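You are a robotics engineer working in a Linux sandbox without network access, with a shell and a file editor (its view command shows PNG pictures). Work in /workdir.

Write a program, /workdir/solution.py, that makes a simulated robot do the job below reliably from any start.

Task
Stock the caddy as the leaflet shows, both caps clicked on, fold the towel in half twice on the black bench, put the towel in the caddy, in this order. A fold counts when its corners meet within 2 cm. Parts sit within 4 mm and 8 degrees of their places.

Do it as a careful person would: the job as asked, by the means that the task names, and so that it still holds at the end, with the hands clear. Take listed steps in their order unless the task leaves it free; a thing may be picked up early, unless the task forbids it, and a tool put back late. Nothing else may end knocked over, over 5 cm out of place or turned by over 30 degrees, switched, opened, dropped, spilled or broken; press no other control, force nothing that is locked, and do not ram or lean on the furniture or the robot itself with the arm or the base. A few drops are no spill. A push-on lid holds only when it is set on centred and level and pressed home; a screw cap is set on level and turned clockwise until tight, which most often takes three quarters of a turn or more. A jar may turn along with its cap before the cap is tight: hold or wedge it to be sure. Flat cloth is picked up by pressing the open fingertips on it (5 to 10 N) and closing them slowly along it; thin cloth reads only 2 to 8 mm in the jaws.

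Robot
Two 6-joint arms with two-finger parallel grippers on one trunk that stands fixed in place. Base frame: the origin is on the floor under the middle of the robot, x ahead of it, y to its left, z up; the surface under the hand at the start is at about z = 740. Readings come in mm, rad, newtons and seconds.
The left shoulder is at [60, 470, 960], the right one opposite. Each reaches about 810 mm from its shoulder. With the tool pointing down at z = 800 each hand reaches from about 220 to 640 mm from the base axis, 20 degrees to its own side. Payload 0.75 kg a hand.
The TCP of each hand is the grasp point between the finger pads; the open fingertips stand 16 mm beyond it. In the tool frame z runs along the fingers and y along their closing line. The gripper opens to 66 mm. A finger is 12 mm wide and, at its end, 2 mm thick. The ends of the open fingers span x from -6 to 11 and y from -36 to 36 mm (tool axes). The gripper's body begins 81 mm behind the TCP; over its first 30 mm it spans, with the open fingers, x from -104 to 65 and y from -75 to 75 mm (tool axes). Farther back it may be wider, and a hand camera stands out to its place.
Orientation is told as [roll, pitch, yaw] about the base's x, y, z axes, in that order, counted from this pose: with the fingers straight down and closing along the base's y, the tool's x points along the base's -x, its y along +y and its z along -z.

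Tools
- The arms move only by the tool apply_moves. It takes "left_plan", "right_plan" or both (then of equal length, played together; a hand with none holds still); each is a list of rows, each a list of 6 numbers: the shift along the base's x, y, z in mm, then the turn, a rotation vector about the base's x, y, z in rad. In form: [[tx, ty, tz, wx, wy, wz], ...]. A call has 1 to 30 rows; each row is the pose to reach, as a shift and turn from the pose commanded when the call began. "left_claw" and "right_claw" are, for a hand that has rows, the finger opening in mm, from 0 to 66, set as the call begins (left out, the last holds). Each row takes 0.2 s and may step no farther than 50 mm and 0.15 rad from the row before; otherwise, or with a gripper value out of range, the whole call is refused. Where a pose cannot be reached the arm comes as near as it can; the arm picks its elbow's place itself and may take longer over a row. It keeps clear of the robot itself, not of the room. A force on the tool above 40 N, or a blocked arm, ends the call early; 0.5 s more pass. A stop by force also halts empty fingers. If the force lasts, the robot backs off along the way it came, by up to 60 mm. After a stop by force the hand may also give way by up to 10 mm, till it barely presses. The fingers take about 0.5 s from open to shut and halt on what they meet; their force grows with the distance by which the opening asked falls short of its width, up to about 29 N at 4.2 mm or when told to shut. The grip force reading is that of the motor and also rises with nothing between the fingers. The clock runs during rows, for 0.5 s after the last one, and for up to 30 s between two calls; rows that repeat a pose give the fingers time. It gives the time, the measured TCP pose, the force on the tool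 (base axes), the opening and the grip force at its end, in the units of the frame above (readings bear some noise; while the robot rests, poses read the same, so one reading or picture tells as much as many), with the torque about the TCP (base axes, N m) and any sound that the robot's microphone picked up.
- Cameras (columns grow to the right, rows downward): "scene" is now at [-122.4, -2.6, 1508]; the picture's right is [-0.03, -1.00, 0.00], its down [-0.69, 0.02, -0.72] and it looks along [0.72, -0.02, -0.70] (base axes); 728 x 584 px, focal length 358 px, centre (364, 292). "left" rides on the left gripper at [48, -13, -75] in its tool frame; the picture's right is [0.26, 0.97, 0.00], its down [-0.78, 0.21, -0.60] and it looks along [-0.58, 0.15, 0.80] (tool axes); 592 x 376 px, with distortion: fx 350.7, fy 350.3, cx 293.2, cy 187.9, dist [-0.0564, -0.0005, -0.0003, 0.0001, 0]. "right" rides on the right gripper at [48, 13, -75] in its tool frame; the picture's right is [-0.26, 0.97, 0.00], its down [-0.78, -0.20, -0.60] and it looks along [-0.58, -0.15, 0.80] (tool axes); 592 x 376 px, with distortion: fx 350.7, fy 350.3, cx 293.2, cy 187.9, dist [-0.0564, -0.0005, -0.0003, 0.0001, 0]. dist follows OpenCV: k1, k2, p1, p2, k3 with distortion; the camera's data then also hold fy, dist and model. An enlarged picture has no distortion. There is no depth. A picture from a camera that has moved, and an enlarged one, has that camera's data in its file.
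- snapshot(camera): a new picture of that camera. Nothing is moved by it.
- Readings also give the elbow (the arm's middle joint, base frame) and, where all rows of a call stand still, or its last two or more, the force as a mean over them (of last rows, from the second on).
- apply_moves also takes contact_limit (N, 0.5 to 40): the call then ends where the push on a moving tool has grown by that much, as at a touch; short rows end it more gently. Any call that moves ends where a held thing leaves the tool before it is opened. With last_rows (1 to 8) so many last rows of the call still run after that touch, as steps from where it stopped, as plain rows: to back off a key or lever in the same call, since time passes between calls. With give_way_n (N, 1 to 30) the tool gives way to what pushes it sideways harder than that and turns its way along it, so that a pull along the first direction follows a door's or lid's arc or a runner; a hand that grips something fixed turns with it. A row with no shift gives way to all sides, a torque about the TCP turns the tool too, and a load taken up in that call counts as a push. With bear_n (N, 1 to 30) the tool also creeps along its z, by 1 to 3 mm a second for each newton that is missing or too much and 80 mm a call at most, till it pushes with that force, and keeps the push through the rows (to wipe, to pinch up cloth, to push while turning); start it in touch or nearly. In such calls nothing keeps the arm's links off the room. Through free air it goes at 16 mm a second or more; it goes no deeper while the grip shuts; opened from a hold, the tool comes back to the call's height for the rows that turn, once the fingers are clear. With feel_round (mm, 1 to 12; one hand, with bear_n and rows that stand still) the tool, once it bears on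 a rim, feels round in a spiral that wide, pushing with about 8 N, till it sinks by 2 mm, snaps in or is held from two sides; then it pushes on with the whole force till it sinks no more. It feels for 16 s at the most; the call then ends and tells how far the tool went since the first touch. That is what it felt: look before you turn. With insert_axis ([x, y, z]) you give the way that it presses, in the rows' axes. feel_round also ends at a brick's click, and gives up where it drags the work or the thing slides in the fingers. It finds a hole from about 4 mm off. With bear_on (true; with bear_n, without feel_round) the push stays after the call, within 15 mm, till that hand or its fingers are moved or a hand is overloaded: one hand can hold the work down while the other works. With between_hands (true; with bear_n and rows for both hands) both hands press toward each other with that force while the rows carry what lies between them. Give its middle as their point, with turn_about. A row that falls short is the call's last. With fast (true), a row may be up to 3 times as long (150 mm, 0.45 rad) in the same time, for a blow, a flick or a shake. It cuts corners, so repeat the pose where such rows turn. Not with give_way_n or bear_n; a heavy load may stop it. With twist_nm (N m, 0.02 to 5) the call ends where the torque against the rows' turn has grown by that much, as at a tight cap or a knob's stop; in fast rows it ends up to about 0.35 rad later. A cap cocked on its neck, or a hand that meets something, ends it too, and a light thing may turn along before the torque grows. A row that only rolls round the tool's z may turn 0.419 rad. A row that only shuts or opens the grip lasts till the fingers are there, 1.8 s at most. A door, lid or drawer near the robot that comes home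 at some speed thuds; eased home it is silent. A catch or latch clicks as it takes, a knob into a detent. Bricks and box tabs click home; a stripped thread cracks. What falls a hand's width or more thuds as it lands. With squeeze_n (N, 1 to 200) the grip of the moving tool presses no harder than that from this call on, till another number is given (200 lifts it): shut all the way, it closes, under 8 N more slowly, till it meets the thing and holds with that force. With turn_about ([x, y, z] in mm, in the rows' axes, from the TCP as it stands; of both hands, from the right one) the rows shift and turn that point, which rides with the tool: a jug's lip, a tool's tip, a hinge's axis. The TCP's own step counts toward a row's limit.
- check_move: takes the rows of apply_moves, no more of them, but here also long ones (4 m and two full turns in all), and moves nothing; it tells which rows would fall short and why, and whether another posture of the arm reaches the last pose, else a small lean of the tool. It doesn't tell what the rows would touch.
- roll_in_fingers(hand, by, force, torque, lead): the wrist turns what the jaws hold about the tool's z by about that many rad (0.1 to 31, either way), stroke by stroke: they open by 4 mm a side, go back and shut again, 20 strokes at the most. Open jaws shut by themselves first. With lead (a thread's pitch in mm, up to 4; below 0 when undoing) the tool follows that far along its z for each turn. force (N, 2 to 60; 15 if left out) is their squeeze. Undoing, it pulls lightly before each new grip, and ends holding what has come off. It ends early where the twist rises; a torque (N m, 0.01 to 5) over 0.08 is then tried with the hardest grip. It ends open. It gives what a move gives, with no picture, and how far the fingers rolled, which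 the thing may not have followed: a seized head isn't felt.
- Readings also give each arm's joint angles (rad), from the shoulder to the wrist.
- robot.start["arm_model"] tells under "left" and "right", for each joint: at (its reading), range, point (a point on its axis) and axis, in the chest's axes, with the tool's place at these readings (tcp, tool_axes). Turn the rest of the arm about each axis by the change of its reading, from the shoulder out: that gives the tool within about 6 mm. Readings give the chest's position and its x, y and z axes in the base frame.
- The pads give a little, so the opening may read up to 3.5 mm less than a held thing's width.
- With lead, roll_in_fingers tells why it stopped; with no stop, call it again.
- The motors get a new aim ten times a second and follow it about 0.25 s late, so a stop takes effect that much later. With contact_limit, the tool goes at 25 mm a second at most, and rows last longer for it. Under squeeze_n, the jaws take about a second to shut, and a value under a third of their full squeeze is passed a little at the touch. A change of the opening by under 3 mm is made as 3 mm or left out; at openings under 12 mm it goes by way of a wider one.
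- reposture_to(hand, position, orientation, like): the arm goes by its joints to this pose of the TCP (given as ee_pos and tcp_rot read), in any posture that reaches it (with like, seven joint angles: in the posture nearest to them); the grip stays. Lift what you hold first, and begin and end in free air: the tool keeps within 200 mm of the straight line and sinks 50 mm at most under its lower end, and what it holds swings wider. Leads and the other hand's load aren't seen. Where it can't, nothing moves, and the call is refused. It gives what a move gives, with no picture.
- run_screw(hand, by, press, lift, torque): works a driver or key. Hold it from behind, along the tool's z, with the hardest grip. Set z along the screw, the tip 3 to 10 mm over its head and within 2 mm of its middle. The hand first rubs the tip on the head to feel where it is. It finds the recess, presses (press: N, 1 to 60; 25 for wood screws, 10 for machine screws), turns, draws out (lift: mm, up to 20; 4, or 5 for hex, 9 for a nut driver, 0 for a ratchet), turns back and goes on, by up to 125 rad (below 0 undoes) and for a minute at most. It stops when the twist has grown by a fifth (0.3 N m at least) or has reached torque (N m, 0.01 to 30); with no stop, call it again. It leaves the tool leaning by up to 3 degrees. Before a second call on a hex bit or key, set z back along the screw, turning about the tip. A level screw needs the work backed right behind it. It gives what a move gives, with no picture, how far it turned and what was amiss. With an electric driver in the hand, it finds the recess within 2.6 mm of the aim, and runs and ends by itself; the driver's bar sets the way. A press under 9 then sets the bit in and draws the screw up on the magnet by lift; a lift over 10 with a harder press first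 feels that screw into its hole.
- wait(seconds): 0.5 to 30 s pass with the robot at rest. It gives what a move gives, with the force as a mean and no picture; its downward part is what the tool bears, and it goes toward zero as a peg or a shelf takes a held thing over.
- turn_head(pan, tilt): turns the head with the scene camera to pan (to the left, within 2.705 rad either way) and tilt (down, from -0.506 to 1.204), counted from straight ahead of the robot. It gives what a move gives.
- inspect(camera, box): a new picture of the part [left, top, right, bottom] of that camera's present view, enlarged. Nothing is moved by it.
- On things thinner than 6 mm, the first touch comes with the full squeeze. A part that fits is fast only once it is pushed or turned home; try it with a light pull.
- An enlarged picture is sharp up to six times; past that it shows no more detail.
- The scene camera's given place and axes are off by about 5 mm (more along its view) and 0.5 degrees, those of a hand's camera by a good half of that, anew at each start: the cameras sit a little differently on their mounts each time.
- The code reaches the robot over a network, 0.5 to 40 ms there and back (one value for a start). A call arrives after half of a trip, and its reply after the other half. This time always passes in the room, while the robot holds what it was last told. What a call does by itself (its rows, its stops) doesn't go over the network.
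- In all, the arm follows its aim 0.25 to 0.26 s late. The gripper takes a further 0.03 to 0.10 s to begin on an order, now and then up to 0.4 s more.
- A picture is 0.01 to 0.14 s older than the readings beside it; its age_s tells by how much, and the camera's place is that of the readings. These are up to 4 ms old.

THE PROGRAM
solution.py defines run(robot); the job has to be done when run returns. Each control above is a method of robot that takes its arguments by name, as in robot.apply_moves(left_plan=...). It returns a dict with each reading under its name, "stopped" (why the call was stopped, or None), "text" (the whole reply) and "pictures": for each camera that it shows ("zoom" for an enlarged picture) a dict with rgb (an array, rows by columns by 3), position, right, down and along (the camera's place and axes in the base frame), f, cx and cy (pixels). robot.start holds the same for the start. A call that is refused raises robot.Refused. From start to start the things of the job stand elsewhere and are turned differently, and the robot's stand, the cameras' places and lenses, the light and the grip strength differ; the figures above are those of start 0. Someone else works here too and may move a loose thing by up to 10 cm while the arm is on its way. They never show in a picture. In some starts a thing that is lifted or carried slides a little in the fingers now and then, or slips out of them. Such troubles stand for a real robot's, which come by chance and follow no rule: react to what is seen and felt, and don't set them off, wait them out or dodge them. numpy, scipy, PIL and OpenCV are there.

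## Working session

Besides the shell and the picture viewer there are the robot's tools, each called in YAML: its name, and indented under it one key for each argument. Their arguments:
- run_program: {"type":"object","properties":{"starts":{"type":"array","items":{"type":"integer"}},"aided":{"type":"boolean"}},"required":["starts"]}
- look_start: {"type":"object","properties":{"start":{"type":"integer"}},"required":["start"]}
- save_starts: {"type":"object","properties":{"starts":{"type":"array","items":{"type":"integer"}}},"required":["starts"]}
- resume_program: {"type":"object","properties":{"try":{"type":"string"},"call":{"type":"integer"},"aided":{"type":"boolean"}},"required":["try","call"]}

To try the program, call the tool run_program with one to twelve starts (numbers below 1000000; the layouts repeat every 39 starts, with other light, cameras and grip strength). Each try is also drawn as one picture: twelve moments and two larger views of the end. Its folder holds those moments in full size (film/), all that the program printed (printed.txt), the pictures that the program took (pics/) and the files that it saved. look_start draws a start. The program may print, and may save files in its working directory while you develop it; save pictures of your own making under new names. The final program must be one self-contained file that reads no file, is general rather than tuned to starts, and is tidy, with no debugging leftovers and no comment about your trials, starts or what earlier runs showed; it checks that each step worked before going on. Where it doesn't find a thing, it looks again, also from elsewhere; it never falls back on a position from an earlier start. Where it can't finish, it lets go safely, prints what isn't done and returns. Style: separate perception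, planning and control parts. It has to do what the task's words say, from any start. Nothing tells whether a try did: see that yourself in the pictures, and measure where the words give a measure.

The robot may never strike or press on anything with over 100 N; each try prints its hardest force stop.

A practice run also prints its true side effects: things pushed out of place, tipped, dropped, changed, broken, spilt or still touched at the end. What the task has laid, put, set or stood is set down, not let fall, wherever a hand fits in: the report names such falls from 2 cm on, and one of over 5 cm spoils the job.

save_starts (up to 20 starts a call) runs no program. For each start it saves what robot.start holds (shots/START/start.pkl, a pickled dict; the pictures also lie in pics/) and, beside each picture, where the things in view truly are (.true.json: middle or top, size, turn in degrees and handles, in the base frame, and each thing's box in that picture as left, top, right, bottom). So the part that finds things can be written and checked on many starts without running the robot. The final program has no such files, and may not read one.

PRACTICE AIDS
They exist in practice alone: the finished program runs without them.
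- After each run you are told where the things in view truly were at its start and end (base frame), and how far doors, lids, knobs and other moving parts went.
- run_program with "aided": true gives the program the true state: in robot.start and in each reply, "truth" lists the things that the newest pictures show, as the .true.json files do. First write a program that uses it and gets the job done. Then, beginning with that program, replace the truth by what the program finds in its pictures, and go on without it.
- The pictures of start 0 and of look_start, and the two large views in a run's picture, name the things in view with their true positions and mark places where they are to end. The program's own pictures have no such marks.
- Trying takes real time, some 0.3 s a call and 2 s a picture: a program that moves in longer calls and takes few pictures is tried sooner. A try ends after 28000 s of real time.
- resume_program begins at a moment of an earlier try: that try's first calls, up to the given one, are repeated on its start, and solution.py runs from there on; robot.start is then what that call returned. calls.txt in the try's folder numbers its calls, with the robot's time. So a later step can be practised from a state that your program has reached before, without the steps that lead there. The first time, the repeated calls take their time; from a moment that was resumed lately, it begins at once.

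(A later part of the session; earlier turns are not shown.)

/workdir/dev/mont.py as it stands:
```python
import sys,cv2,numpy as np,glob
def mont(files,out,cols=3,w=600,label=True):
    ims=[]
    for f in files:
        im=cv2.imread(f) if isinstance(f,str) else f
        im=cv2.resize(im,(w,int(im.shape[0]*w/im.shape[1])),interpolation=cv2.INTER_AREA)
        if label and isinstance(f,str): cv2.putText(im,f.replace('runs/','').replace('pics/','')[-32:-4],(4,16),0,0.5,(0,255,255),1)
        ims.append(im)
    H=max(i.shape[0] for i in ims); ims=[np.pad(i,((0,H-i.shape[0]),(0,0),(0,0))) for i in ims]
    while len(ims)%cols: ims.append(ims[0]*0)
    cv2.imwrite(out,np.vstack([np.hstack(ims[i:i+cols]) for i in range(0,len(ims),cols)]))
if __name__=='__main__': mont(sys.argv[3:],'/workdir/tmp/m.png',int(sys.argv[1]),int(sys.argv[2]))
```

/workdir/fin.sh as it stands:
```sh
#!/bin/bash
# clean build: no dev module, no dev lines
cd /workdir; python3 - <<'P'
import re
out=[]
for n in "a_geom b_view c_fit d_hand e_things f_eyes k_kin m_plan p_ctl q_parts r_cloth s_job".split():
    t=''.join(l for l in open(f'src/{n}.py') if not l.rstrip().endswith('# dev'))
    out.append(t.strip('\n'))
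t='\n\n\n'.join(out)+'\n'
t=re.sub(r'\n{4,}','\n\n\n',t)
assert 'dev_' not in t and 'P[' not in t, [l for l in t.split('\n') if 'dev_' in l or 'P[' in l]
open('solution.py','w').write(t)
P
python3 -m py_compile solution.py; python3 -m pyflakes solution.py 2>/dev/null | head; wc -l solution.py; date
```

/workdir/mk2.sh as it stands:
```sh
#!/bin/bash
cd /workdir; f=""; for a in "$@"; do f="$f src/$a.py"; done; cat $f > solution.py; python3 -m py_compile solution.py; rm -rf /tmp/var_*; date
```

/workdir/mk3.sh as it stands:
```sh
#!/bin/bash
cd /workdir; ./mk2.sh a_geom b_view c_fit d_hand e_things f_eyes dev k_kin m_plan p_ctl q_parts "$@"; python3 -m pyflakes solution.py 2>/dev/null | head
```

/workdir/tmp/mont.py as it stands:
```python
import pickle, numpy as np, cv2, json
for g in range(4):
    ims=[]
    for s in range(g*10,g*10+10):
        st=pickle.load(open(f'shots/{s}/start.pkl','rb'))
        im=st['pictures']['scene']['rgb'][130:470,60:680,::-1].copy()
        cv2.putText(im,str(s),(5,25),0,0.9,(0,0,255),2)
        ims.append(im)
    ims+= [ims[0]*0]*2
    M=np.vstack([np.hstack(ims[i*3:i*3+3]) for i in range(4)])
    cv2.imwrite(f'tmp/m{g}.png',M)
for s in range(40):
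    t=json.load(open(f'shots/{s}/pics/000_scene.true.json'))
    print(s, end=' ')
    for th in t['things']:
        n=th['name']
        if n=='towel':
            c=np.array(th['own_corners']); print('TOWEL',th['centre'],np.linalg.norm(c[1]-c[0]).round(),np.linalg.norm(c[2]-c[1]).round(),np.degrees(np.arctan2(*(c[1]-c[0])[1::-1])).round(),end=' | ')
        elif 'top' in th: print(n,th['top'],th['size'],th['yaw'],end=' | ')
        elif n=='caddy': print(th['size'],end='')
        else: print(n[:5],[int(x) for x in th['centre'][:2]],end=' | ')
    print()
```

run_program:
  starts: [1000,1001,1002,1003,1004,1005,1006,1007,1008,1009,1010,1011]

```text
start 1000: the program ran to its end; ended at 548 s after 501 calls; force stops 0; side effects: none; picture: runs/067_start1000/film.png
truly, at the start (base frame, mm): round brush middle [351.0, 306.0, 768.0], turned 95.0 degrees; red tape roll middle [502.0, 402.0, 749.0], turned -20.0 degrees; blue tape roll middle [710.0, 199.0, 749.0], turned -81.0 degrees; waste bag roll middle [342.0, 386.0, 770.0], turned 170.0 degrees; peg cap middle [579.0, 289.0, 748.0], turned 138.0 degrees; peg cap middle [304.0, 463.0, 748.0], turned -26.0 degrees; towel middle [454.0, -32.0, 743.0], its own corners [[289.0, 168.0, 743.0], [313.0, -233.0, 743.0], [610.0, -226.0, 743.0], [586.0, 175.0, 743.0]], 100% lying open; black bench top [564.0, -30.0, 740.0], turned 0.0 degrees; caddy top [410.0, -375.0, 744.0], turned -90.0 degrees; caddy middle [448.0, -375.0, 790.0], turned -90.0 degrees
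truly, at the end (base frame, mm): round brush middle [571.0, -304.0, 780.0], turned 28.0 degrees; red tape roll middle [574.0, -379.0, 779.0], turned -109.0 degrees; blue tape roll middle [574.0, -378.0, 798.0], turned -158.0 degrees; waste bag roll middle [573.0, -449.0, 800.0], turned 72.0 degrees; peg cap middle [574.0, -379.0, 818.0], turned 54.0 degrees; peg cap middle [574.0, -449.0, 840.0], turned -127.0 degrees; towel middle [401.0, -392.0, 759.0], its own corners [[330.0, -309.0, 766.0], [331.0, -301.0, 747.0], [329.0, -295.0, 752.0], [328.0, -297.0, 759.0]], 26% lying open; black bench top [564.0, -30.0, 740.0], turned 0.0 degrees; caddy top [412.0, -377.0, 744.0], turned -89.0 degrees; caddy middle [449.0, -376.0, 790.0], turned -89.0 degrees
truly, parts that move: mailer tuck flap turns from 90 (shut) to 0 (open) degrees: -0 at the start, -0 to -0 on the way, -0 at the end
Setback: a move was cut short (stopped in row 8 (right hand): the held thing left the tool; the commanded pose is now the measured one)
Setback: a move was cut short (stopped in row 14 (left hand): the held thing left the tool; the commanded pose is now the measured one)
The caddy is stocked and the folded towel lies in it.

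start 1001: the program ran to its end; ended at 421 s after 376 calls; force stops 0; side effects: none; picture: runs/067_start1001/film.png
truly, at the start (base frame, mm): round brush middle [318.0, 218.0, 768.0], turned 52.0 degrees; red tape roll middle [491.0, 274.0, 749.0], turned -162.0 degrees; blue tape roll middle [490.0, 405.0, 749.0], turned -164.0 degrees; waste bag roll middle [422.0, 269.0, 770.0], turned -80.0 degrees; peg cap middle [316.0, 344.0, 748.0], turned 76.0 degrees; peg cap middle [550.0, 197.0, 748.0], turned -121.0 degrees; towel middle [427.0, -93.0, 743.0], its own corners [[274.0, 115.0, 743.0], [276.0, -287.0, 743.0], [573.0, -295.0, 743.0], [571.0, 107.0, 743.0]], 100% lying open; black bench top [564.0, -80.0, 740.0], turned 0.0 degrees; caddy top [410.0, -425.0, 744.0], turned -90.0 degrees; caddy middle [448.0, -425.0, 790.0], turned -90.0 degrees
truly, at the end (base frame, mm): round brush middle [571.0, -353.0, 780.0], turned -11.0 degrees; red tape roll middle [572.0, -428.0, 779.0], turned 105.0 degrees; blue tape roll middle [573.0, -428.0, 798.0], turned 88.0 degrees; waste bag roll middle [357.0, -2.0, 760.0], turned -112.0 degrees; peg cap middle [316.0, 344.0, 748.0], turned 76.0 degrees; peg cap middle [550.0, 197.0, 748.0], turned -121.0 degrees; towel middle [427.0, -92.0, 743.0], its own corners [[274.0, 114.0, 743.0], [276.0, -285.0, 743.0], [573.0, -295.0, 743.0], [570.0, 106.0, 743.0]], 100% lying open; black bench top [564.0, -80.0, 740.0], turned 0.0 degrees; caddy top [410.0, -425.0, 744.0], turned -90.0 degrees; caddy middle [448.0, -425.0, 790.0], turned -90.0 degrees
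Setback: the bag roll is not where it was
While freeing the right hand: a move was cut short (stopped in row 4 (right hand): the held thing left the tool; the commanded pose is now the measured one)
Setback: the bag roll is not to be seen
Setback: the bag roll is not to be seen
Setback: the bag roll is not to be seen
Setback: the bag roll is not to be seen
Setback: the bag roll is not to be seen
Not done: the bag roll on the thin peg; a cap on the thin peg; a cap on the thick peg; the towel's first fold; the towel's second fold; the towel in the caddy.

start 1002: the program ran to its end; ended at 517 s after 469 calls; force stops 0; side effects: none; picture: runs/067_start1002/film.png
truly, at the start (base frame, mm): round brush middle [417.0, 453.0, 768.0], turned -120.0 degrees; red tape roll middle [681.0, 152.0, 749.0], turned -125.0 degrees; blue tape roll middle [342.0, 334.0, 749.0], turned 35.0 degrees; waste bag roll middle [481.0, 223.0, 770.0], turned -109.0 degrees; peg cap middle [618.0, 357.0, 748.0], turned 127.0 degrees; peg cap middle [593.0, 235.0, 748.0], turned -39.0 degrees; towel middle [470.0, -26.0, 743.0], its own corners [[329.0, 191.0, 743.0], [309.0, -211.0, 743.0], [605.0, -236.0, 743.0], [625.0, 166.0, 743.0]], 100% lying open; black bench top [614.0, -30.0, 740.0], turned 0.0 degrees; caddy top [460.0, -375.0, 744.0], turned -90.0 degrees
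truly, at the end (base frame, mm): round brush middle [621.0, -303.0, 780.0], turned 148.0 degrees; red tape roll middle [624.0, -379.0, 779.0], turned 160.0 degrees; blue tape roll middle [624.0, -379.0, 798.0], turned -41.0 degrees; waste bag roll middle [622.0, -449.0, 800.0], turned 172.0 degrees; peg cap middle [623.0, -379.0, 818.0], turned 38.0 degrees; peg cap middle [623.0, -449.0, 840.0], turned -123.0 degrees; towel middle [442.0, -384.0, 758.0], its own corners [[365.0, -315.0, 769.0], [361.0, -308.0, 747.0], [355.0, -294.0, 750.0], [356.0, -300.0, 760.0]], 27% lying open; black bench top [614.0, -30.0, 740.0], turned 0.0 degrees; caddy top [461.0, -375.0, 744.0], turned -90.0 degrees; caddy middle [498.0, -375.0, 790.0], turned -90.0 degrees
The caddy is stocked and the folded towel lies in it.

start 1003: the program ran to its end; ended at 589 s after 540 calls; force stops 0; side effects: none; picture: runs/067_start1003/film.png
truly, at the start (base frame, mm): round brush middle [439.0, 344.0, 768.0], turned -94.0 degrees; red tape roll middle [672.0, 236.0, 749.0], turned 73.0 degrees; blue tape roll middle [485.0, 221.0, 749.0], turned 33.0 degrees; waste bag roll middle [741.0, 383.0, 770.0], turned 113.0 degrees; peg cap middle [572.0, 304.0, 748.0], turned 179.0 degrees; peg cap middle [514.0, 405.0, 748.0], turned -176.0 degrees; towel middle [467.0, -41.0, 743.0], its own corners [[321.0, 172.0, 743.0], [310.0, -230.0, 743.0], [607.0, -247.0, 743.0], [617.0, 154.0, 743.0]], 100% lying open; black bench top [614.0, -30.0, 740.0], turned 0.0 degrees; caddy top [460.0, -375.0, 744.0], turned -90.0 degrees; caddy middle [498.0, -375.0, 790.0], turned -90.0 degrees
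truly, at the end (base frame, mm): round brush middle [623.0, -302.0, 780.0], turned -174.0 degrees; red tape roll middle [623.0, -379.0, 779.0], turned -10.0 degrees; blue tape roll middle [623.0, -379.0, 798.0], turned -38.0 degrees; waste bag roll middle [622.0, -449.0, 800.0], turned 12.0 degrees; peg cap middle [622.0, -449.0, 840.0], turned 87.0 degrees; peg cap middle [622.0, -379.0, 818.0], turned 90.0 degrees; towel middle [444.0, -390.0, 759.0], its own corners [[362.0, -317.0, 765.0], [367.0, -307.0, 747.0], [360.0, -299.0, 752.0], [367.0, -303.0, 759.0]], 26% lying open; black bench top [614.0, -30.0, 740.0], turned 0.0 degrees; caddy top [460.0, -375.0, 744.0], turned -90.0 degrees; caddy middle [498.0, -375.0, 790.0], turned -90.0 degrees
Setback: a move was cut short (stopped in row 6 (right hand): the held thing left the tool; the commanded pose is now the measured one)
Setback: a move was cut short (stopped in row 7 (right hand): the held thing left the tool; the commanded pose is now the measured one)
The caddy is stocked and the folded towel lies in it.

start 1004: the program ran to its end; ended at 349 s after 241 calls; force stops 0; side effects: none; picture: runs/067_start1004/film.png
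truly, at the start (base frame, mm): round brush middle [705.0, 365.0, 768.0], turned -7.0 degrees; red tape roll middle [392.0, 317.0, 749.0], turned -15.0 degrees; blue tape roll middle [491.0, 342.0, 749.0], turned 130.0 degrees; waste bag roll middle [706.0, 205.0, 770.0], turned 45.0 degrees; peg cap middle [445.0, 459.0, 748.0], turned -48.0 degrees; peg cap middle [409.0, 246.0, 748.0], turned 16.0 degrees; towel middle [528.0, -31.0, 743.0], its own corners [[379.0, 180.0, 743.0], [374.0, -222.0, 743.0], [670.0, -236.0, 743.0], [676.0, 166.0, 743.0]], 100% lying open; black bench top [664.0, -30.0, 740.0], turned 0.0 degrees; caddy top [510.0, -375.0, 744.0], turned -90.0 degrees
truly, at the end (base frame, mm): round brush middle [662.0, -304.0, 786.0], turned -86.0 degrees; red tape roll middle [392.0, 317.0, 749.0], turned -15.0 degrees; blue tape roll middle [491.0, 342.0, 749.0], turned 130.0 degrees; waste bag roll middle [706.0, 205.0, 770.0], turned 45.0 degrees; peg cap middle [445.0, 459.0, 748.0], turned -48.0 degrees; peg cap middle [409.0, 246.0, 748.0], turned 16.0 degrees; towel middle [528.0, -31.0, 743.0], its own corners [[379.0, 180.0, 743.0], [374.0, -222.0, 743.0], [670.0, -236.0, 743.0], [676.0, 166.0, 743.0]], 100% lying open; black bench top [664.0, -30.0, 740.0], turned 0.0 degrees; caddy top [510.0, -375.0, 744.0], turned -90.0 degrees; caddy middle [548.0, -375.0, 790.0], turned -90.0 degrees
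Setback: the brush is not to be seen
Setback: the brush is not to be seen
Setback: the brush is not to be seen
Setback: the brush is not to be seen
Setback: the brush is not to be seen
Setback: the brush is not to be seen
Not done: the brush in the well; the red tape on the thick peg; the blue tape on the thick peg; the bag roll on the thin peg; a cap on the thin peg; a cap on the thick peg; the towel's first fold; the towel's second fold; the towel in the caddy.

start 1005: the program ran to its end; ended at 538 s after 486 calls; force stops 0; side effects: none; picture: runs/067_start1005/film.png
truly, at the start (base frame, mm): round brush middle [310.0, 410.0, 768.0], turned 26.0 degrees; red tape roll middle [675.0, 265.0, 749.0], turned -99.0 degrees; blue tape roll middle [539.0, 311.0, 749.0], turned -87.0 degrees; waste bag roll middle [588.0, 238.0, 770.0], turned -40.0 degrees; peg cap middle [346.0, 257.0, 748.0], turned 78.0 degrees; peg cap middle [390.0, 355.0, 748.0], turned 82.0 degrees; towel middle [406.0, -28.0, 743.0], its own corners [[253.0, 180.0, 743.0], [255.0, -222.0, 743.0], [552.0, -230.0, 743.0], [550.0, 172.0, 743.0]], 100% lying open; black bench top [564.0, -30.0, 740.0], turned 0.0 degrees; caddy top [410.0, -375.0, 744.0], turned -90.0 degrees
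truly, at the end (base frame, mm): round brush middle [572.0, -302.0, 780.0], turned -59.0 degrees; red tape roll middle [573.0, -379.0, 779.0], turned 162.0 degrees; blue tape roll middle [573.0, -380.0, 798.0], turned -178.0 degrees; waste bag roll middle [572.0, -448.0, 800.0], turned -142.0 degrees; peg cap middle [572.0, -379.0, 818.0], turned 9.0 degrees; peg cap middle [573.0, -449.0, 840.0], turned -26.0 degrees; towel middle [405.0, -395.0, 759.0], its own corners [[329.0, -318.0, 766.0], [331.0, -309.0, 747.0], [331.0, -306.0, 753.0], [329.0, -303.0, 759.0]], 25% lying open; black bench top [564.0, -30.0, 740.0], turned 0.0 degrees; caddy top [410.0, -375.0, 744.0], turned -90.0 degrees; caddy middle [448.0, -375.0, 790.0], turned -90.0 degrees
The caddy is stocked and the folded towel lies in it.

start 1006: the program ran to its end; ended at 514 s after 470 calls; force stops 0; side effects: none; picture: runs/067_start1006/film.png
truly, at the start (base frame, mm): round brush middle [652.0, 402.0, 768.0], turned 179.0 degrees; red tape roll middle [551.0, 393.0, 749.0], turned -15.0 degrees; blue tape roll middle [382.0, 229.0, 749.0], turned -162.0 degrees; waste bag roll middle [349.0, 314.0, 770.0], turned -129.0 degrees; peg cap middle [482.0, 258.0, 748.0], turned 34.0 degrees; peg cap middle [561.0, 256.0, 748.0], turned -30.0 degrees; towel middle [480.0, -36.0, 743.0], its own corners [[314.0, 163.0, 743.0], [340.0, -238.0, 743.0], [637.0, -229.0, 743.0], [611.0, 172.0, 743.0]], 100% lying open; black bench top [614.0, -30.0, 740.0], turned 0.0 degrees; caddy top [460.0, -375.0, 744.0], turned -90.0 degrees
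truly, at the end (base frame, mm): round brush middle [620.0, -303.0, 780.0], turned 96.0 degrees; red tape roll middle [622.0, -379.0, 779.0], turned -106.0 degrees; blue tape roll middle [622.0, -379.0, 798.0], turned 135.0 degrees; waste bag roll middle [621.0, -449.0, 800.0], turned 154.0 degrees; peg cap middle [622.0, -379.0, 818.0], turned -38.0 degrees; peg cap middle [622.0, -449.0, 840.0], turned -113.0 degrees; towel middle [451.0, -384.0, 758.0], its own corners [[382.0, -296.0, 766.0], [373.0, -306.0, 747.0], [369.0, -291.0, 750.0], [373.0, -294.0, 759.0]], 27% lying open; black bench top [614.0, -30.0, 740.0], turned 0.0 degrees; caddy top [460.0, -375.0, 744.0], turned -90.0 degrees; caddy middle [498.0, -375.0, 790.0], turned -90.0 degrees
The caddy is stocked and the folded towel lies in it.

start 1007: the program ran to its end; ended at 533 s after 472 calls; force stops 0; side effects: none; picture: runs/067_start1007/film.png
truly, at the start (base frame, mm): round brush middle [355.0, 300.0, 768.0], turned -177.0 degrees; red tape roll middle [240.0, 232.0, 749.0], turned 104.0 degrees; blue tape roll middle [441.0, 380.0, 749.0], turned 118.0 degrees; waste bag roll middle [404.0, 223.0, 770.0], turned 135.0 degrees; peg cap middle [359.0, 405.0, 748.0], turned -56.0 degrees; peg cap middle [583.0, 207.0, 748.0], turned -145.0 degrees; towel middle [393.0, -95.0, 743.0], its own corners [[240.0, 113.0, 743.0], [242.0, -289.0, 743.0], [539.0, -297.0, 743.0], [537.0, 105.0, 743.0]], 100% lying open; black bench top [514.0, -80.0, 740.0], turned 0.0 degrees; caddy top [360.0, -425.0, 744.0], turned -90.0 degrees; caddy middle [398.0, -425.0, 790.0], turned -90.0 degrees
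truly, at the end (base frame, mm): round brush middle [520.0, -353.0, 780.0], turned 94.0 degrees; red tape roll middle [523.0, -428.0, 779.0], turned 8.0 degrees; blue tape roll middle [522.0, -428.0, 798.0], turned -8.0 degrees; waste bag roll middle [523.0, -499.0, 800.0], turned 38.0 degrees; peg cap middle [522.0, -499.0, 840.0], turned -178.0 degrees; peg cap middle [522.0, -429.0, 818.0], turned 124.0 degrees; towel middle [365.0, -436.0, 758.0], its own corners [[292.0, -350.0, 766.0], [288.0, -360.0, 747.0], [284.0, -346.0, 751.0], [287.0, -345.0, 759.0]], 26% lying open; black bench top [514.0, -80.0, 740.0], turned 0.0 degrees; caddy top [360.0, -425.0, 744.0], turned -90.0 degrees; caddy middle [398.0, -425.0, 790.0], turned -90.0 degrees
Setback: the blue tape is not where it was
The caddy is stocked and the folded towel lies in it.

start 1008: the program ran to its end; ended at 513 s after 468 calls; force stops 0; side effects: none; picture: runs/067_start1008/film.png
truly, at the start (base frame, mm): round brush middle [547.0, 324.0, 768.0], turned -30.0 degrees; red tape roll middle [457.0, 328.0, 749.0], turned 52.0 degrees; blue tape roll middle [458.0, 230.0, 749.0], turned 93.0 degrees; waste bag roll middle [285.0, 375.0, 770.0], turned -94.0 degrees; peg cap middle [377.0, 254.0, 748.0], turned -42.0 degrees; peg cap middle [537.0, 445.0, 748.0], turned -96.0 degrees; towel middle [406.0, -43.0, 743.0], its own corners [[260.0, 170.0, 743.0], [249.0, -232.0, 743.0], [546.0, -249.0, 743.0], [556.0, 152.0, 743.0]], 100% lying open; black bench top [564.0, -30.0, 740.0], turned 0.0 degrees; caddy top [410.0, -375.0, 744.0], turned -90.0 degrees
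truly, at the end (base frame, mm): round brush middle [572.0, -302.0, 780.0], turned -116.0 degrees; red tape roll middle [573.0, -379.0, 779.0], turned -38.0 degrees; blue tape roll middle [573.0, -378.0, 798.0], turned 11.0 degrees; waste bag roll middle [572.0, -449.0, 800.0], turned 171.0 degrees; peg cap middle [572.0, -379.0, 818.0], turned -115.0 degrees; peg cap middle [572.0, -449.0, 840.0], turned 147.0 degrees; towel middle [397.0, -384.0, 758.0], its own corners [[324.0, -298.0, 768.0], [323.0, -303.0, 747.0], [319.0, -295.0, 752.0], [317.0, -290.0, 759.0]], 26% lying open; black bench top [564.0, -30.0, 740.0], turned 0.0 degrees; caddy top [410.0, -375.0, 744.0], turned -90.0 degrees; caddy middle [448.0, -375.0, 790.0], turned -90.0 degrees
The caddy is stocked and the folded towel lies in it.

start 1009: the program ran to its end; ended at 618 s after 524 calls; force stops 0; side effects: none; picture: runs/067_start1009/film.png
truly, at the start (base frame, mm): round brush middle [500.0, 294.0, 768.0], turned 30.0 degrees; red tape roll middle [638.0, 403.0, 749.0], turned 145.0 degrees; blue tape roll middle [360.0, 279.0, 749.0], turned 98.0 degrees; waste bag roll middle [434.0, 408.0, 770.0], turned -30.0 degrees; peg cap middle [473.0, 209.0, 748.0], turned -77.0 degrees; peg cap middle [618.0, 276.0, 748.0], turned 118.0 degrees; towel middle [468.0, -17.0, 743.0], its own corners [[326.0, 199.0, 743.0], [307.0, -203.0, 743.0], [604.0, -226.0, 743.0], [622.0, 175.0, 743.0]], 100% lying open; black bench top [614.0, -30.0, 740.0], turned 0.0 degrees; caddy top [460.0, -375.0, 744.0], turned -90.0 degrees
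truly, at the end (base frame, mm): round brush middle [623.0, -305.0, 780.0], turned -41.0 degrees; red tape roll middle [624.0, -380.0, 779.0], turned 51.0 degrees; blue tape roll middle [624.0, -380.0, 798.0], turned 32.0 degrees; waste bag roll middle [626.0, -451.0, 800.0], turned -114.0 degrees; peg cap middle [625.0, -450.0, 840.0], turned -109.0 degrees; peg cap middle [624.0, -380.0, 818.0], turned 38.0 degrees; towel middle [449.0, -391.0, 758.0], its own corners [[374.0, -314.0, 770.0], [372.0, -307.0, 747.0], [370.0, -296.0, 751.0], [369.0, -301.0, 760.0]], 27% lying open; black bench top [614.0, -30.0, 740.0], turned 0.0 degrees; caddy top [462.0, -379.0, 744.0], turned -89.0 degrees; caddy middle [500.0, -378.0, 790.0], turned -89.0 degrees
Setback: the fingers did not catch the towel cleanly
The caddy is stocked and the folded towel lies in it.

start 1010: the program ran to its end; ended at 507 s after 462 calls; force stops 0; side effects: none; picture: runs/067_start1010/film.png
truly, at the start (base frame, mm): round brush middle [440.0, 243.0, 768.0], turned 170.0 degrees; red tape roll middle [451.0, 503.0, 749.0], turned -115.0 degrees; blue tape roll middle [672.0, 306.0, 749.0], turned 110.0 degrees; waste bag roll middle [494.0, 333.0, 770.0], turned 121.0 degrees; peg cap middle [352.0, 290.0, 748.0], turned 1.0 degrees; peg cap middle [697.0, 161.0, 748.0], turned -103.0 degrees; towel middle [529.0, 14.0, 743.0], its own corners [[370.0, 218.0, 743.0], [383.0, -184.0, 743.0], [680.0, -184.0, 743.0], [667.0, 218.0, 743.0]], 100% lying open; black bench top [614.0, -30.0, 740.0], turned 0.0 degrees; caddy top [460.0, -375.0, 744.0], turned -90.0 degrees; caddy middle [498.0, -375.0, 790.0], turned -90.0 degrees
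truly, at the end (base frame, mm): round brush middle [621.0, -303.0, 780.0], turned 118.0 degrees; red tape roll middle [623.0, -380.0, 779.0], turned 150.0 degrees; blue tape roll middle [623.0, -379.0, 798.0], turned 36.0 degrees; waste bag roll middle [623.0, -449.0, 800.0], turned 45.0 degrees; peg cap middle [622.0, -449.0, 840.0], turned -63.0 degrees; peg cap middle [622.0, -379.0, 818.0], turned 179.0 degrees; towel middle [447.0, -392.0, 759.0], its own corners [[366.0, -317.0, 768.0], [366.0, -320.0, 747.0], [363.0, -311.0, 752.0], [362.0, -306.0, 759.0]], 26% lying open; black bench top [614.0, -30.0, 740.0], turned 0.0 degrees; caddy top [460.0, -375.0, 744.0], turned -90.0 degrees; caddy middle [498.0, -375.0, 790.0], turned -90.0 degrees
The caddy is stocked and the folded towel lies in it.

start 1011: the program ran to its end; ended at 511 s after 465 calls; force stops 0; side effects: none; picture: runs/067_start1011/film.png
truly, at the start (base frame, mm): round brush middle [288.0, 407.0, 768.0], turned -9.0 degrees; red tape roll middle [334.0, 327.0, 749.0], turned -116.0 degrees; blue tape roll middle [329.0, 232.0, 749.0], turned -76.0 degrees; waste bag roll middle [440.0, 351.0, 770.0], turned 137.0 degrees; peg cap middle [672.0, 186.0, 748.0], turned 80.0 degrees; peg cap middle [258.0, 285.0, 748.0], turned -100.0 degrees; towel middle [375.0, -35.0, 743.0], its own corners [[216.0, 169.0, 743.0], [229.0, -233.0, 743.0], [526.0, -233.0, 743.0], [513.0, 169.0, 743.0]], 100% lying open; black bench top [514.0, -30.0, 740.0], turned 0.0 degrees; caddy top [360.0, -375.0, 744.0], turned -90.0 degrees
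truly, at the end (base frame, mm): round brush middle [521.0, -303.0, 780.0], turned -99.0 degrees; red tape roll middle [523.0, -379.0, 779.0], turned 156.0 degrees; blue tape roll middle [523.0, -380.0, 798.0], turned -152.0 degrees; waste bag roll middle [522.0, -448.0, 800.0], turned 25.0 degrees; peg cap middle [522.0, -449.0, 840.0], turned -23.0 degrees; peg cap middle [522.0, -379.0, 818.0], turned -176.0 degrees; towel middle [364.0, -390.0, 758.0], its own corners [[287.0, -307.0, 767.0], [282.0, -321.0, 747.0], [278.0, -307.0, 751.0], [281.0, -302.0, 759.0]], 26% lying open; black bench top [514.0, -30.0, 740.0], turned 0.0 degrees; caddy top [360.0, -375.0, 744.0], turned -90.0 degrees; caddy middle [398.0, -375.0, 790.0], turned -90.0 degrees; leaflet middle [715.0, -346.0, 873.0], turned -90.0 degrees
truly, parts that move: mailer tuck flap turns from 90 (shut) to 0 (open) degrees: -0 at the start, -0 to -0 on the way, -0 at the end
The caddy is stocked and the folded towel lies in it.
```

```bash
cd /workdir && ls runs/067_start1004 runs/067_start1004/pics | head -60 && sed -n 1,110p runs/067_start1004/calls.txt | cut -c1-200
```

```text
runs/067_start1004:
calls.txt
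film
film.png
pics
printed.txt
solution.py

runs/067_start1004/pics:
000_left.json
000_left.png
000_right.json
000_right.png
000_scene.json
000_scene.png
001_scene.json
001_scene.png
007_zoom.json
007_zoom.png
008_zoom.json
008_zoom.png
011_left.json
011_left.png
015_right.json
015_right.png
017_zoom.json
017_zoom.png
018_zoom.json
018_zoom.png
021_right.json
021_right.png
023_zoom.json
023_zoom.png
026_left.json
026_left.png
028_left.json
028_left.png
032_left.json
032_left.png
036_left.json
036_left.png
043_left.json
043_left.png
047_zoom.json
047_zoom.png
048_zoom.json
048_zoom.png
049_zoom.json
049_zoom.png
052_right.json
052_right.png
054_right.json
054_right.png
058_right.json
058_right.png
063_right.json
063_right.png
066_right.json
066_right.png
067_zoom.json
1 0.1 s snapshot
2 0.8 s reposture_to
3 1.6 s reposture_to
4 4.1 s apply_moves
5 7.3 s apply_moves
6 7.3 s inspect
7 7.5 s inspect
8 13.1 s apply_moves
9 13.1 s snapshot
10 16.7 s apply_moves
11 20.7 s apply_moves
12 20.7 s snapshot
13 24.1 s apply_moves
14 24.1 s inspect
15 24.3 s inspect
16 28.5 s apply_moves
17 28.5 s snapshot
18 32.8 s apply_moves
19 32.9 s inspect
20 36.6 s apply_moves
21 36.6 s snapshot
22 37.8 s apply_moves
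23 37.8 s snapshot
24 39.1 s apply_moves
25 39.9 s apply_moves
26 40.6 s apply_moves
27 40.6 s snapshot
28 41.6 s apply_moves
29 45.9 s apply_moves
30 46.0 s snapshot
31 46.8 s apply_moves
32 47.5 s apply_moves
33 48.2 s apply_moves
34 49.0 s apply_moves
35 49.9 s apply_moves
36 49.9 s snapshot
37 51.1 s apply_moves
38 55.6 s apply_moves
39 55.7 s inspect
40 55.8 s inspect
41 56.7 s inspect
42 61.5 s apply_moves
43 61.6 s snapshot
44 62.8 s apply_moves
45 62.9 s snapshot
46 64.1 s apply_moves
47 64.9 s apply_moves
48 65.6 s apply_moves
49 65.6 s snapshot
50 66.4 s apply_moves
51 67.2 s apply_moves
52 67.9 s apply_moves
53 68.0 s snapshot
54 69.0 s apply_moves
55 72.1 s apply_moves
56 72.1 s snapshot
57 72.2 s inspect
58 74.0 s apply_moves
59 74.8 s apply_moves
60 75.5 s apply_moves
61 76.3 s apply_moves
62 77.0 s apply_moves
63 77.0 s snapshot
64 77.8 s apply_moves
65 78.7 s apply_moves
66 79.5 s apply_moves
67 80.3 s apply_moves
68 80.3 s snapshot
69 81.3 s apply_moves
70 81.3 s snapshot
71 82.2 s apply_moves
72 82.2 s snapshot
73 82.3 s inspect
74 83.3 s apply_moves
75 84.7 s apply_moves
76 101.8 s apply_moves
77 102.8 s apply_moves
78 119.5 s apply_moves
79 120.4 s apply_moves
80 131.6 s apply_moves
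81 132.6 s apply_moves
82 132.6 s snapshot
83 133.9 s apply_moves
84 134.7 s reposture_to
85 137.8 s apply_moves
86 137.8 s inspect
87 138.0 s inspect
88 138.9 s inspect
89 139.0 s inspect
90 141.1 s apply_moves
91 141.2 s snapshot
92 144.0 s apply_moves
93 144.0 s snapshot
94 147.5 s apply_moves
95 147.6 s snapshot
96 150.6 s apply_moves
97 150.6 s snapshot
98 153.2 s apply_moves
99 153.2 s snapshot
100 156.2 s apply_moves
101 158.0 s apply_moves
102 158.0 s snapshot
103 160.8 s apply_moves
104 160.9 s snapshot
105 164.3 s apply_moves
106 164.3 s snapshot
107 167.3 s apply_moves
108 167.3 s snapshot
109 170.1 s apply_moves
110 170.1 s snapshot
```

View /workdir/runs/067_start1004/film.png

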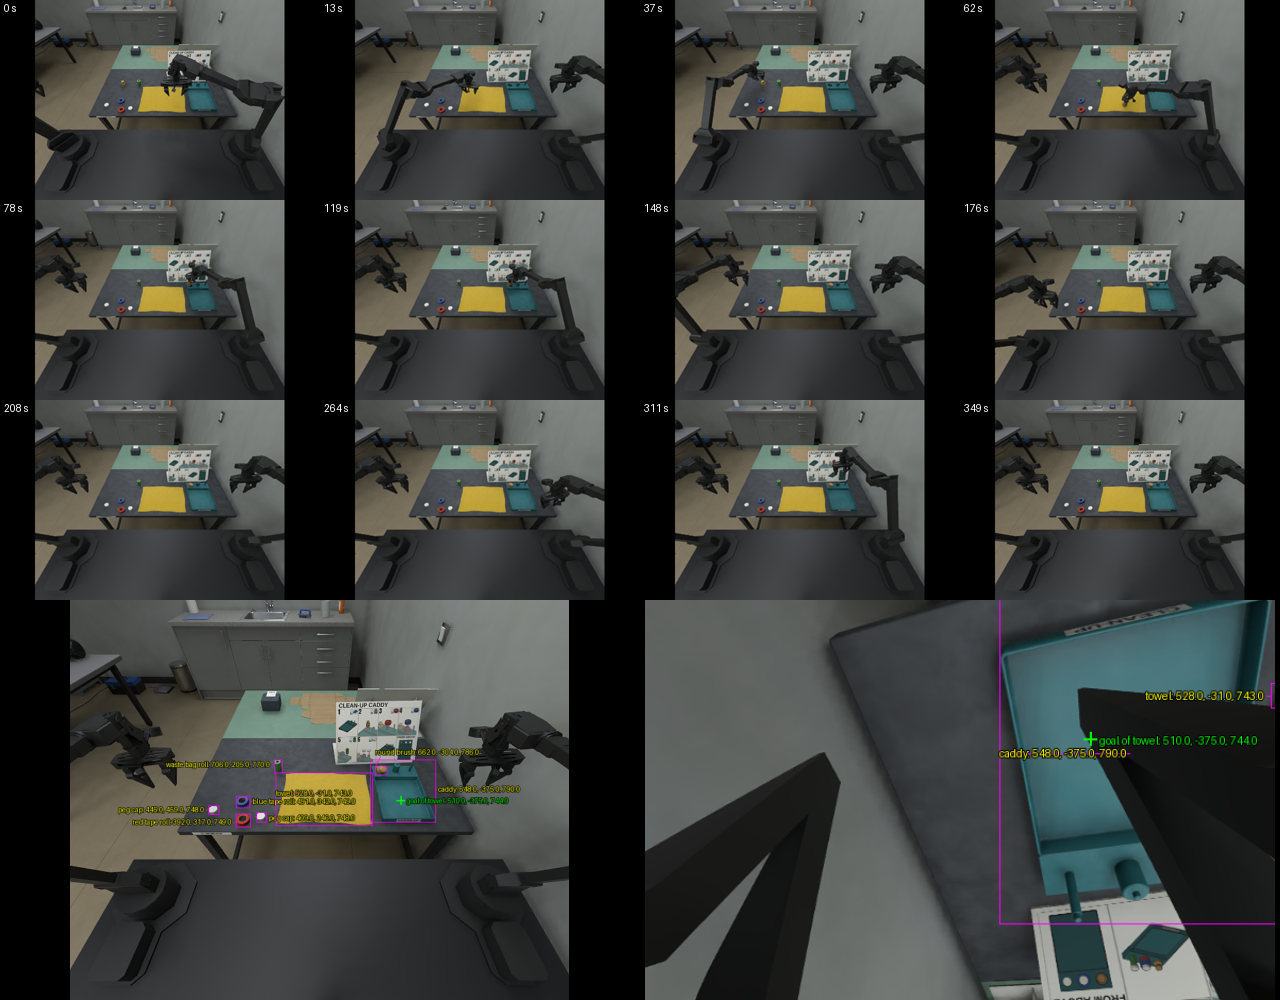

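```bash
cd /workdir && ls runs/067_start1004/pics/*.png | sed -n 18,40p; cd runs/067_start1004/pics; python3 /workdir/dev/mont.py 3 520 063_right.png 066_right.png 0[67]?_right.png 0[89]?_right.png 0[89]?_zoom.png 2>&1 | tail -1; ls 0[6789]?_*.png
```

```text
runs/067_start1004/pics/047_zoom.png
runs/067_start1004/pics/048_zoom.png
runs/067_start1004/pics/049_zoom.png
runs/067_start1004/pics/052_right.png
runs/067_start1004/pics/054_right.png
runs/067_start1004/pics/058_right.png
runs/067_start1004/pics/063_right.png
runs/067_start1004/pics/066_right.png
runs/067_start1004/pics/067_zoom.png
runs/067_start1004/pics/074_right.png
runs/067_start1004/pics/080_right.png
runs/067_start1004/pics/082_right.png
runs/067_start1004/pics/084_right.png
runs/067_start1004/pics/085_zoom.png
runs/067_start1004/pics/098_right.png
runs/067_start1004/pics/102_zoom.png
runs/067_start1004/pics/103_zoom.png
runs/067_start1004/pics/104_zoom.png
runs/067_start1004/pics/106_zoom.png
runs/067_start1004/pics/108_left.png
runs/067_start1004/pics/110_left.png
runs/067_start1004/pics/113_left.png
runs/067_start1004/pics/115_left.png
063_right.png
066_right.png
067_zoom.png
074_right.png
080_right.png
082_right.png
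084_right.png
085_zoom.png
098_right.png
```

```bash
cd /workdir/runs/067_start1004/pics; python3 /workdir/dev/mont.py 3 520 $PWD/{063_right,066_right,074_right,080_right,082_right,084_right,098_right,103_zoom,104_zoom}.png; ls -la /workdir/tmp/m.png; cat /workdir/dev/mont.py
```

```text
-rw-r--r-- 1 agent agent 2148311 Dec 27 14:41 /workdir/tmp/m.png
import sys,cv2,numpy as np,glob
def mont(files,out,cols=3,w=600,label=True):
    ims=[]
    for f in files:
        im=cv2.imread(f) if isinstance(f,str) else f
        im=cv2.resize(im,(w,int(im.shape[0]*w/im.shape[1])),interpolation=cv2.INTER_AREA)
        if label and isinstance(f,str): cv2.putText(im,f.replace('runs/','').replace('pics/','')[-32:-4],(4,16),0,0.5,(0,255,255),1)
        ims.append(im)
    H=max(i.shape[0] for i in ims); ims=[np.pad(i,((0,H-i.shape[0]),(0,0),(0,0))) for i in ims]
    while len(ims)%cols: ims.append(ims[0]*0)
    cv2.imwrite(out,np.vstack([np.hstack(ims[i:i+cols]) for i in range(0,len(ims),cols)]))
if __name__=='__main__': mont(sys.argv[3:],'/workdir/tmp/m.png',int(sys.argv[1]),int(sys.argv[2]))
```

View /workdir/tmp/m.png

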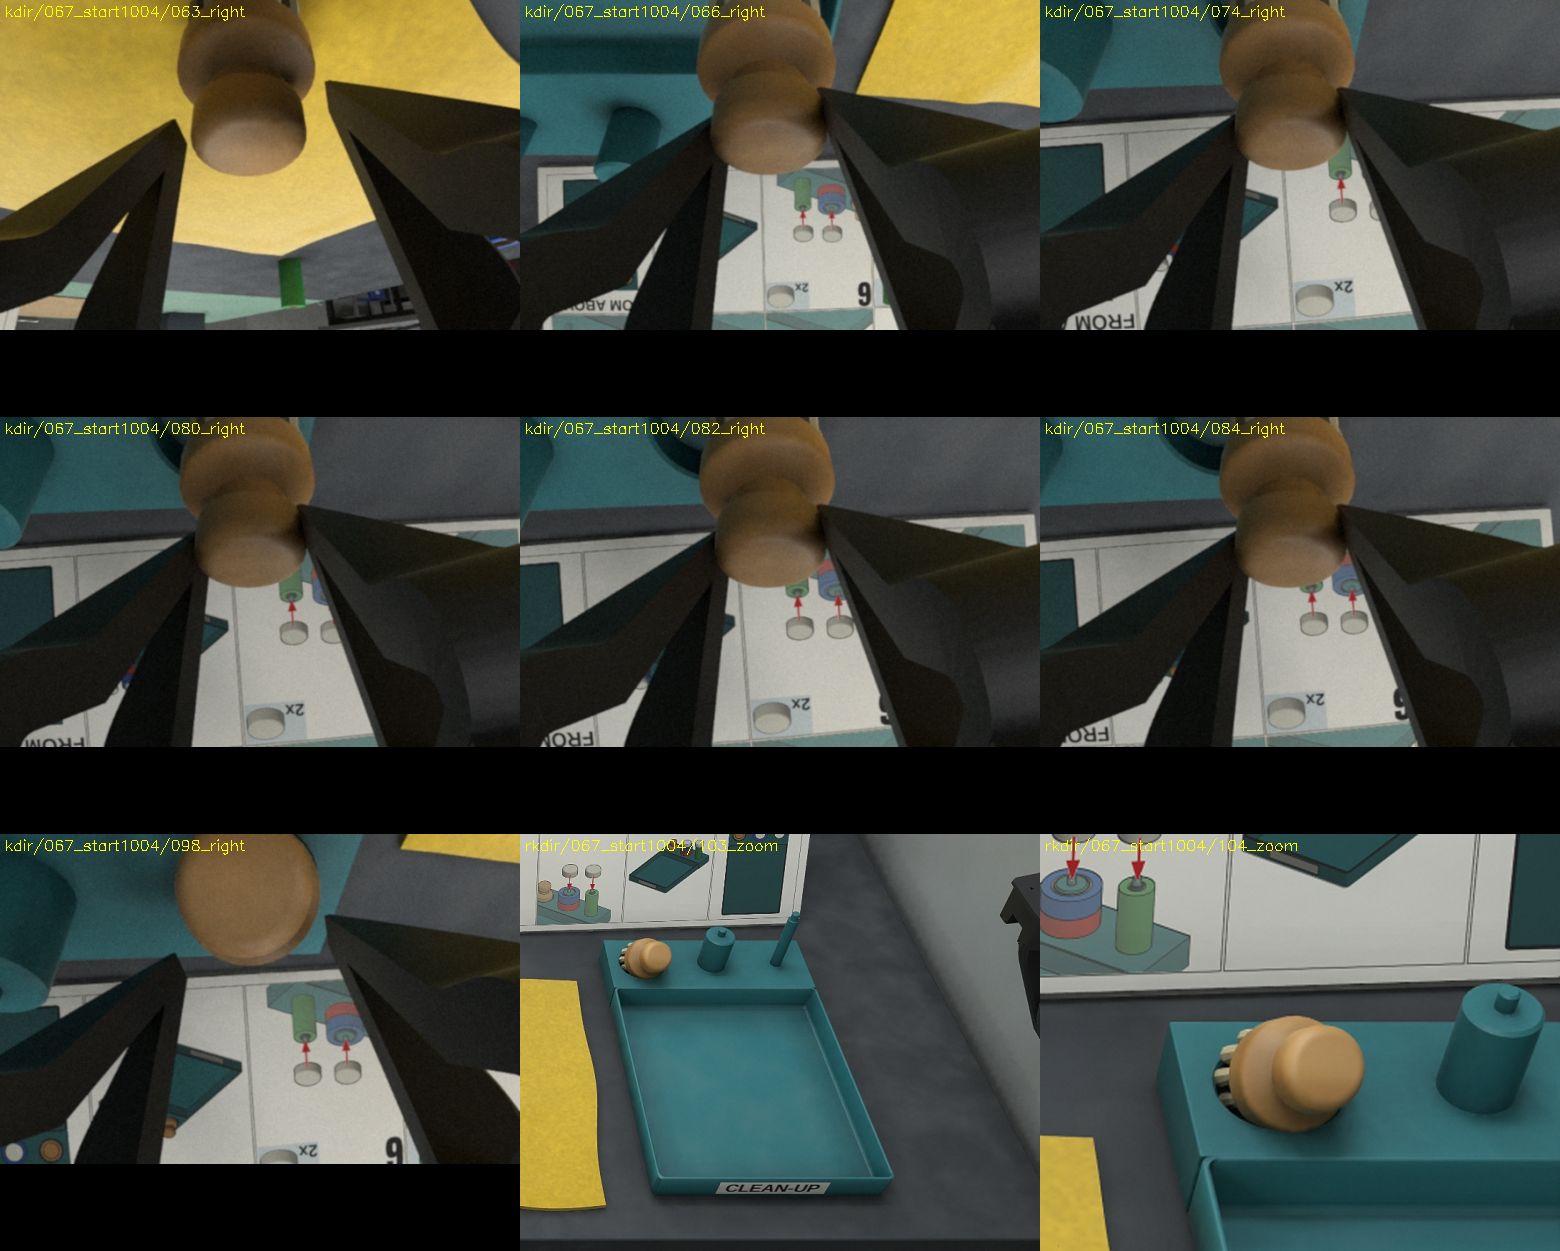

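```bash
cd /workdir
./mk3.sh r_cloth x_v s_job
```

```text
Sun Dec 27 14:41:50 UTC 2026
```

run_program:
  starts: [1004,1001]
  aided: true

```text
start 1004: the program ran to its end; ended at 561 s after 506 calls; force stops 0; side effects: none; picture: runs/068_start1004/film.png
truly, at the start (base frame, mm): round brush middle [705.0, 365.0, 768.0], turned -7.0 degrees; red tape roll middle [392.0, 317.0, 749.0], turned -15.0 degrees; blue tape roll middle [491.0, 342.0, 749.0], turned 130.0 degrees; waste bag roll middle [706.0, 205.0, 770.0], turned 45.0 degrees; peg cap middle [445.0, 459.0, 748.0], turned -48.0 degrees; peg cap middle [409.0, 246.0, 748.0], turned 16.0 degrees; towel middle [528.0, -31.0, 743.0], its own corners [[379.0, 180.0, 743.0], [374.0, -222.0, 743.0], [670.0, -236.0, 743.0], [676.0, 166.0, 743.0]], 100% lying open; black bench top [664.0, -30.0, 740.0], turned 0.0 degrees; caddy top [510.0, -375.0, 744.0], turned -90.0 degrees
truly, at the end (base frame, mm): round brush middle [673.0, -303.0, 780.0], turned -84.0 degrees; red tape roll middle [673.0, -379.0, 779.0], turned -87.0 degrees; blue tape roll middle [673.0, -379.0, 798.0], turned 50.0 degrees; waste bag roll middle [672.0, -448.0, 800.0], turned -31.0 degrees; peg cap middle [672.0, -449.0, 840.0], turned -148.0 degrees; peg cap middle [672.0, -379.0, 818.0], turned -50.0 degrees; towel middle [518.0, -399.0, 761.0], its own corners [[444.0, -322.0, 765.0], [439.0, -316.0, 747.0], [439.0, -310.0, 752.0], [442.0, -313.0, 760.0]], 24% lying open; black bench top [664.0, -30.0, 740.0], turned 0.0 degrees; caddy top [510.0, -375.0, 744.0], turned -90.0 degrees; caddy middle [548.0, -375.0, 790.0], turned -90.0 degrees
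The caddy is stocked and the folded towel lies in it.

start 1001: the program ran to its end; ended at 562 s after 525 calls; force stops 0; side effects: none; picture: runs/068_start1001/film.png
truly, at the start (base frame, mm): round brush middle [318.0, 218.0, 768.0], turned 52.0 degrees; red tape roll middle [491.0, 274.0, 749.0], turned -162.0 degrees; blue tape roll middle [490.0, 405.0, 749.0], turned -164.0 degrees; waste bag roll middle [422.0, 269.0, 770.0], turned -80.0 degrees; peg cap middle [316.0, 344.0, 748.0], turned 76.0 degrees; peg cap middle [550.0, 197.0, 748.0], turned -121.0 degrees; towel middle [427.0, -93.0, 743.0], its own corners [[274.0, 115.0, 743.0], [276.0, -287.0, 743.0], [573.0, -295.0, 743.0], [571.0, 107.0, 743.0]], 100% lying open; black bench top [564.0, -80.0, 740.0], turned 0.0 degrees; caddy top [410.0, -425.0, 744.0], turned -90.0 degrees; caddy middle [448.0, -425.0, 790.0], turned -90.0 degrees
truly, at the end (base frame, mm): round brush middle [571.0, -354.0, 780.0], turned -9.0 degrees; red tape roll middle [576.0, -429.0, 779.0], turned 107.0 degrees; blue tape roll middle [576.0, -429.0, 798.0], turned 90.0 degrees; waste bag roll middle [576.0, -499.0, 800.0], turned 177.0 degrees; peg cap middle [575.0, -430.0, 818.0], turned -16.0 degrees; peg cap middle [577.0, -500.0, 840.0], turned 142.0 degrees; towel middle [423.0, -453.0, 760.0], its own corners [[336.0, -384.0, 766.0], [341.0, -387.0, 747.0], [337.0, -377.0, 752.0], [331.0, -372.0, 759.0]], 26% lying open; black bench top [564.0, -80.0, 740.0], turned 0.0 degrees; caddy top [413.0, -430.0, 744.0], turned -89.0 degrees; caddy middle [451.0, -429.0, 790.0], turned -89.0 degrees
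The caddy is stocked and the folded towel lies in it.
```

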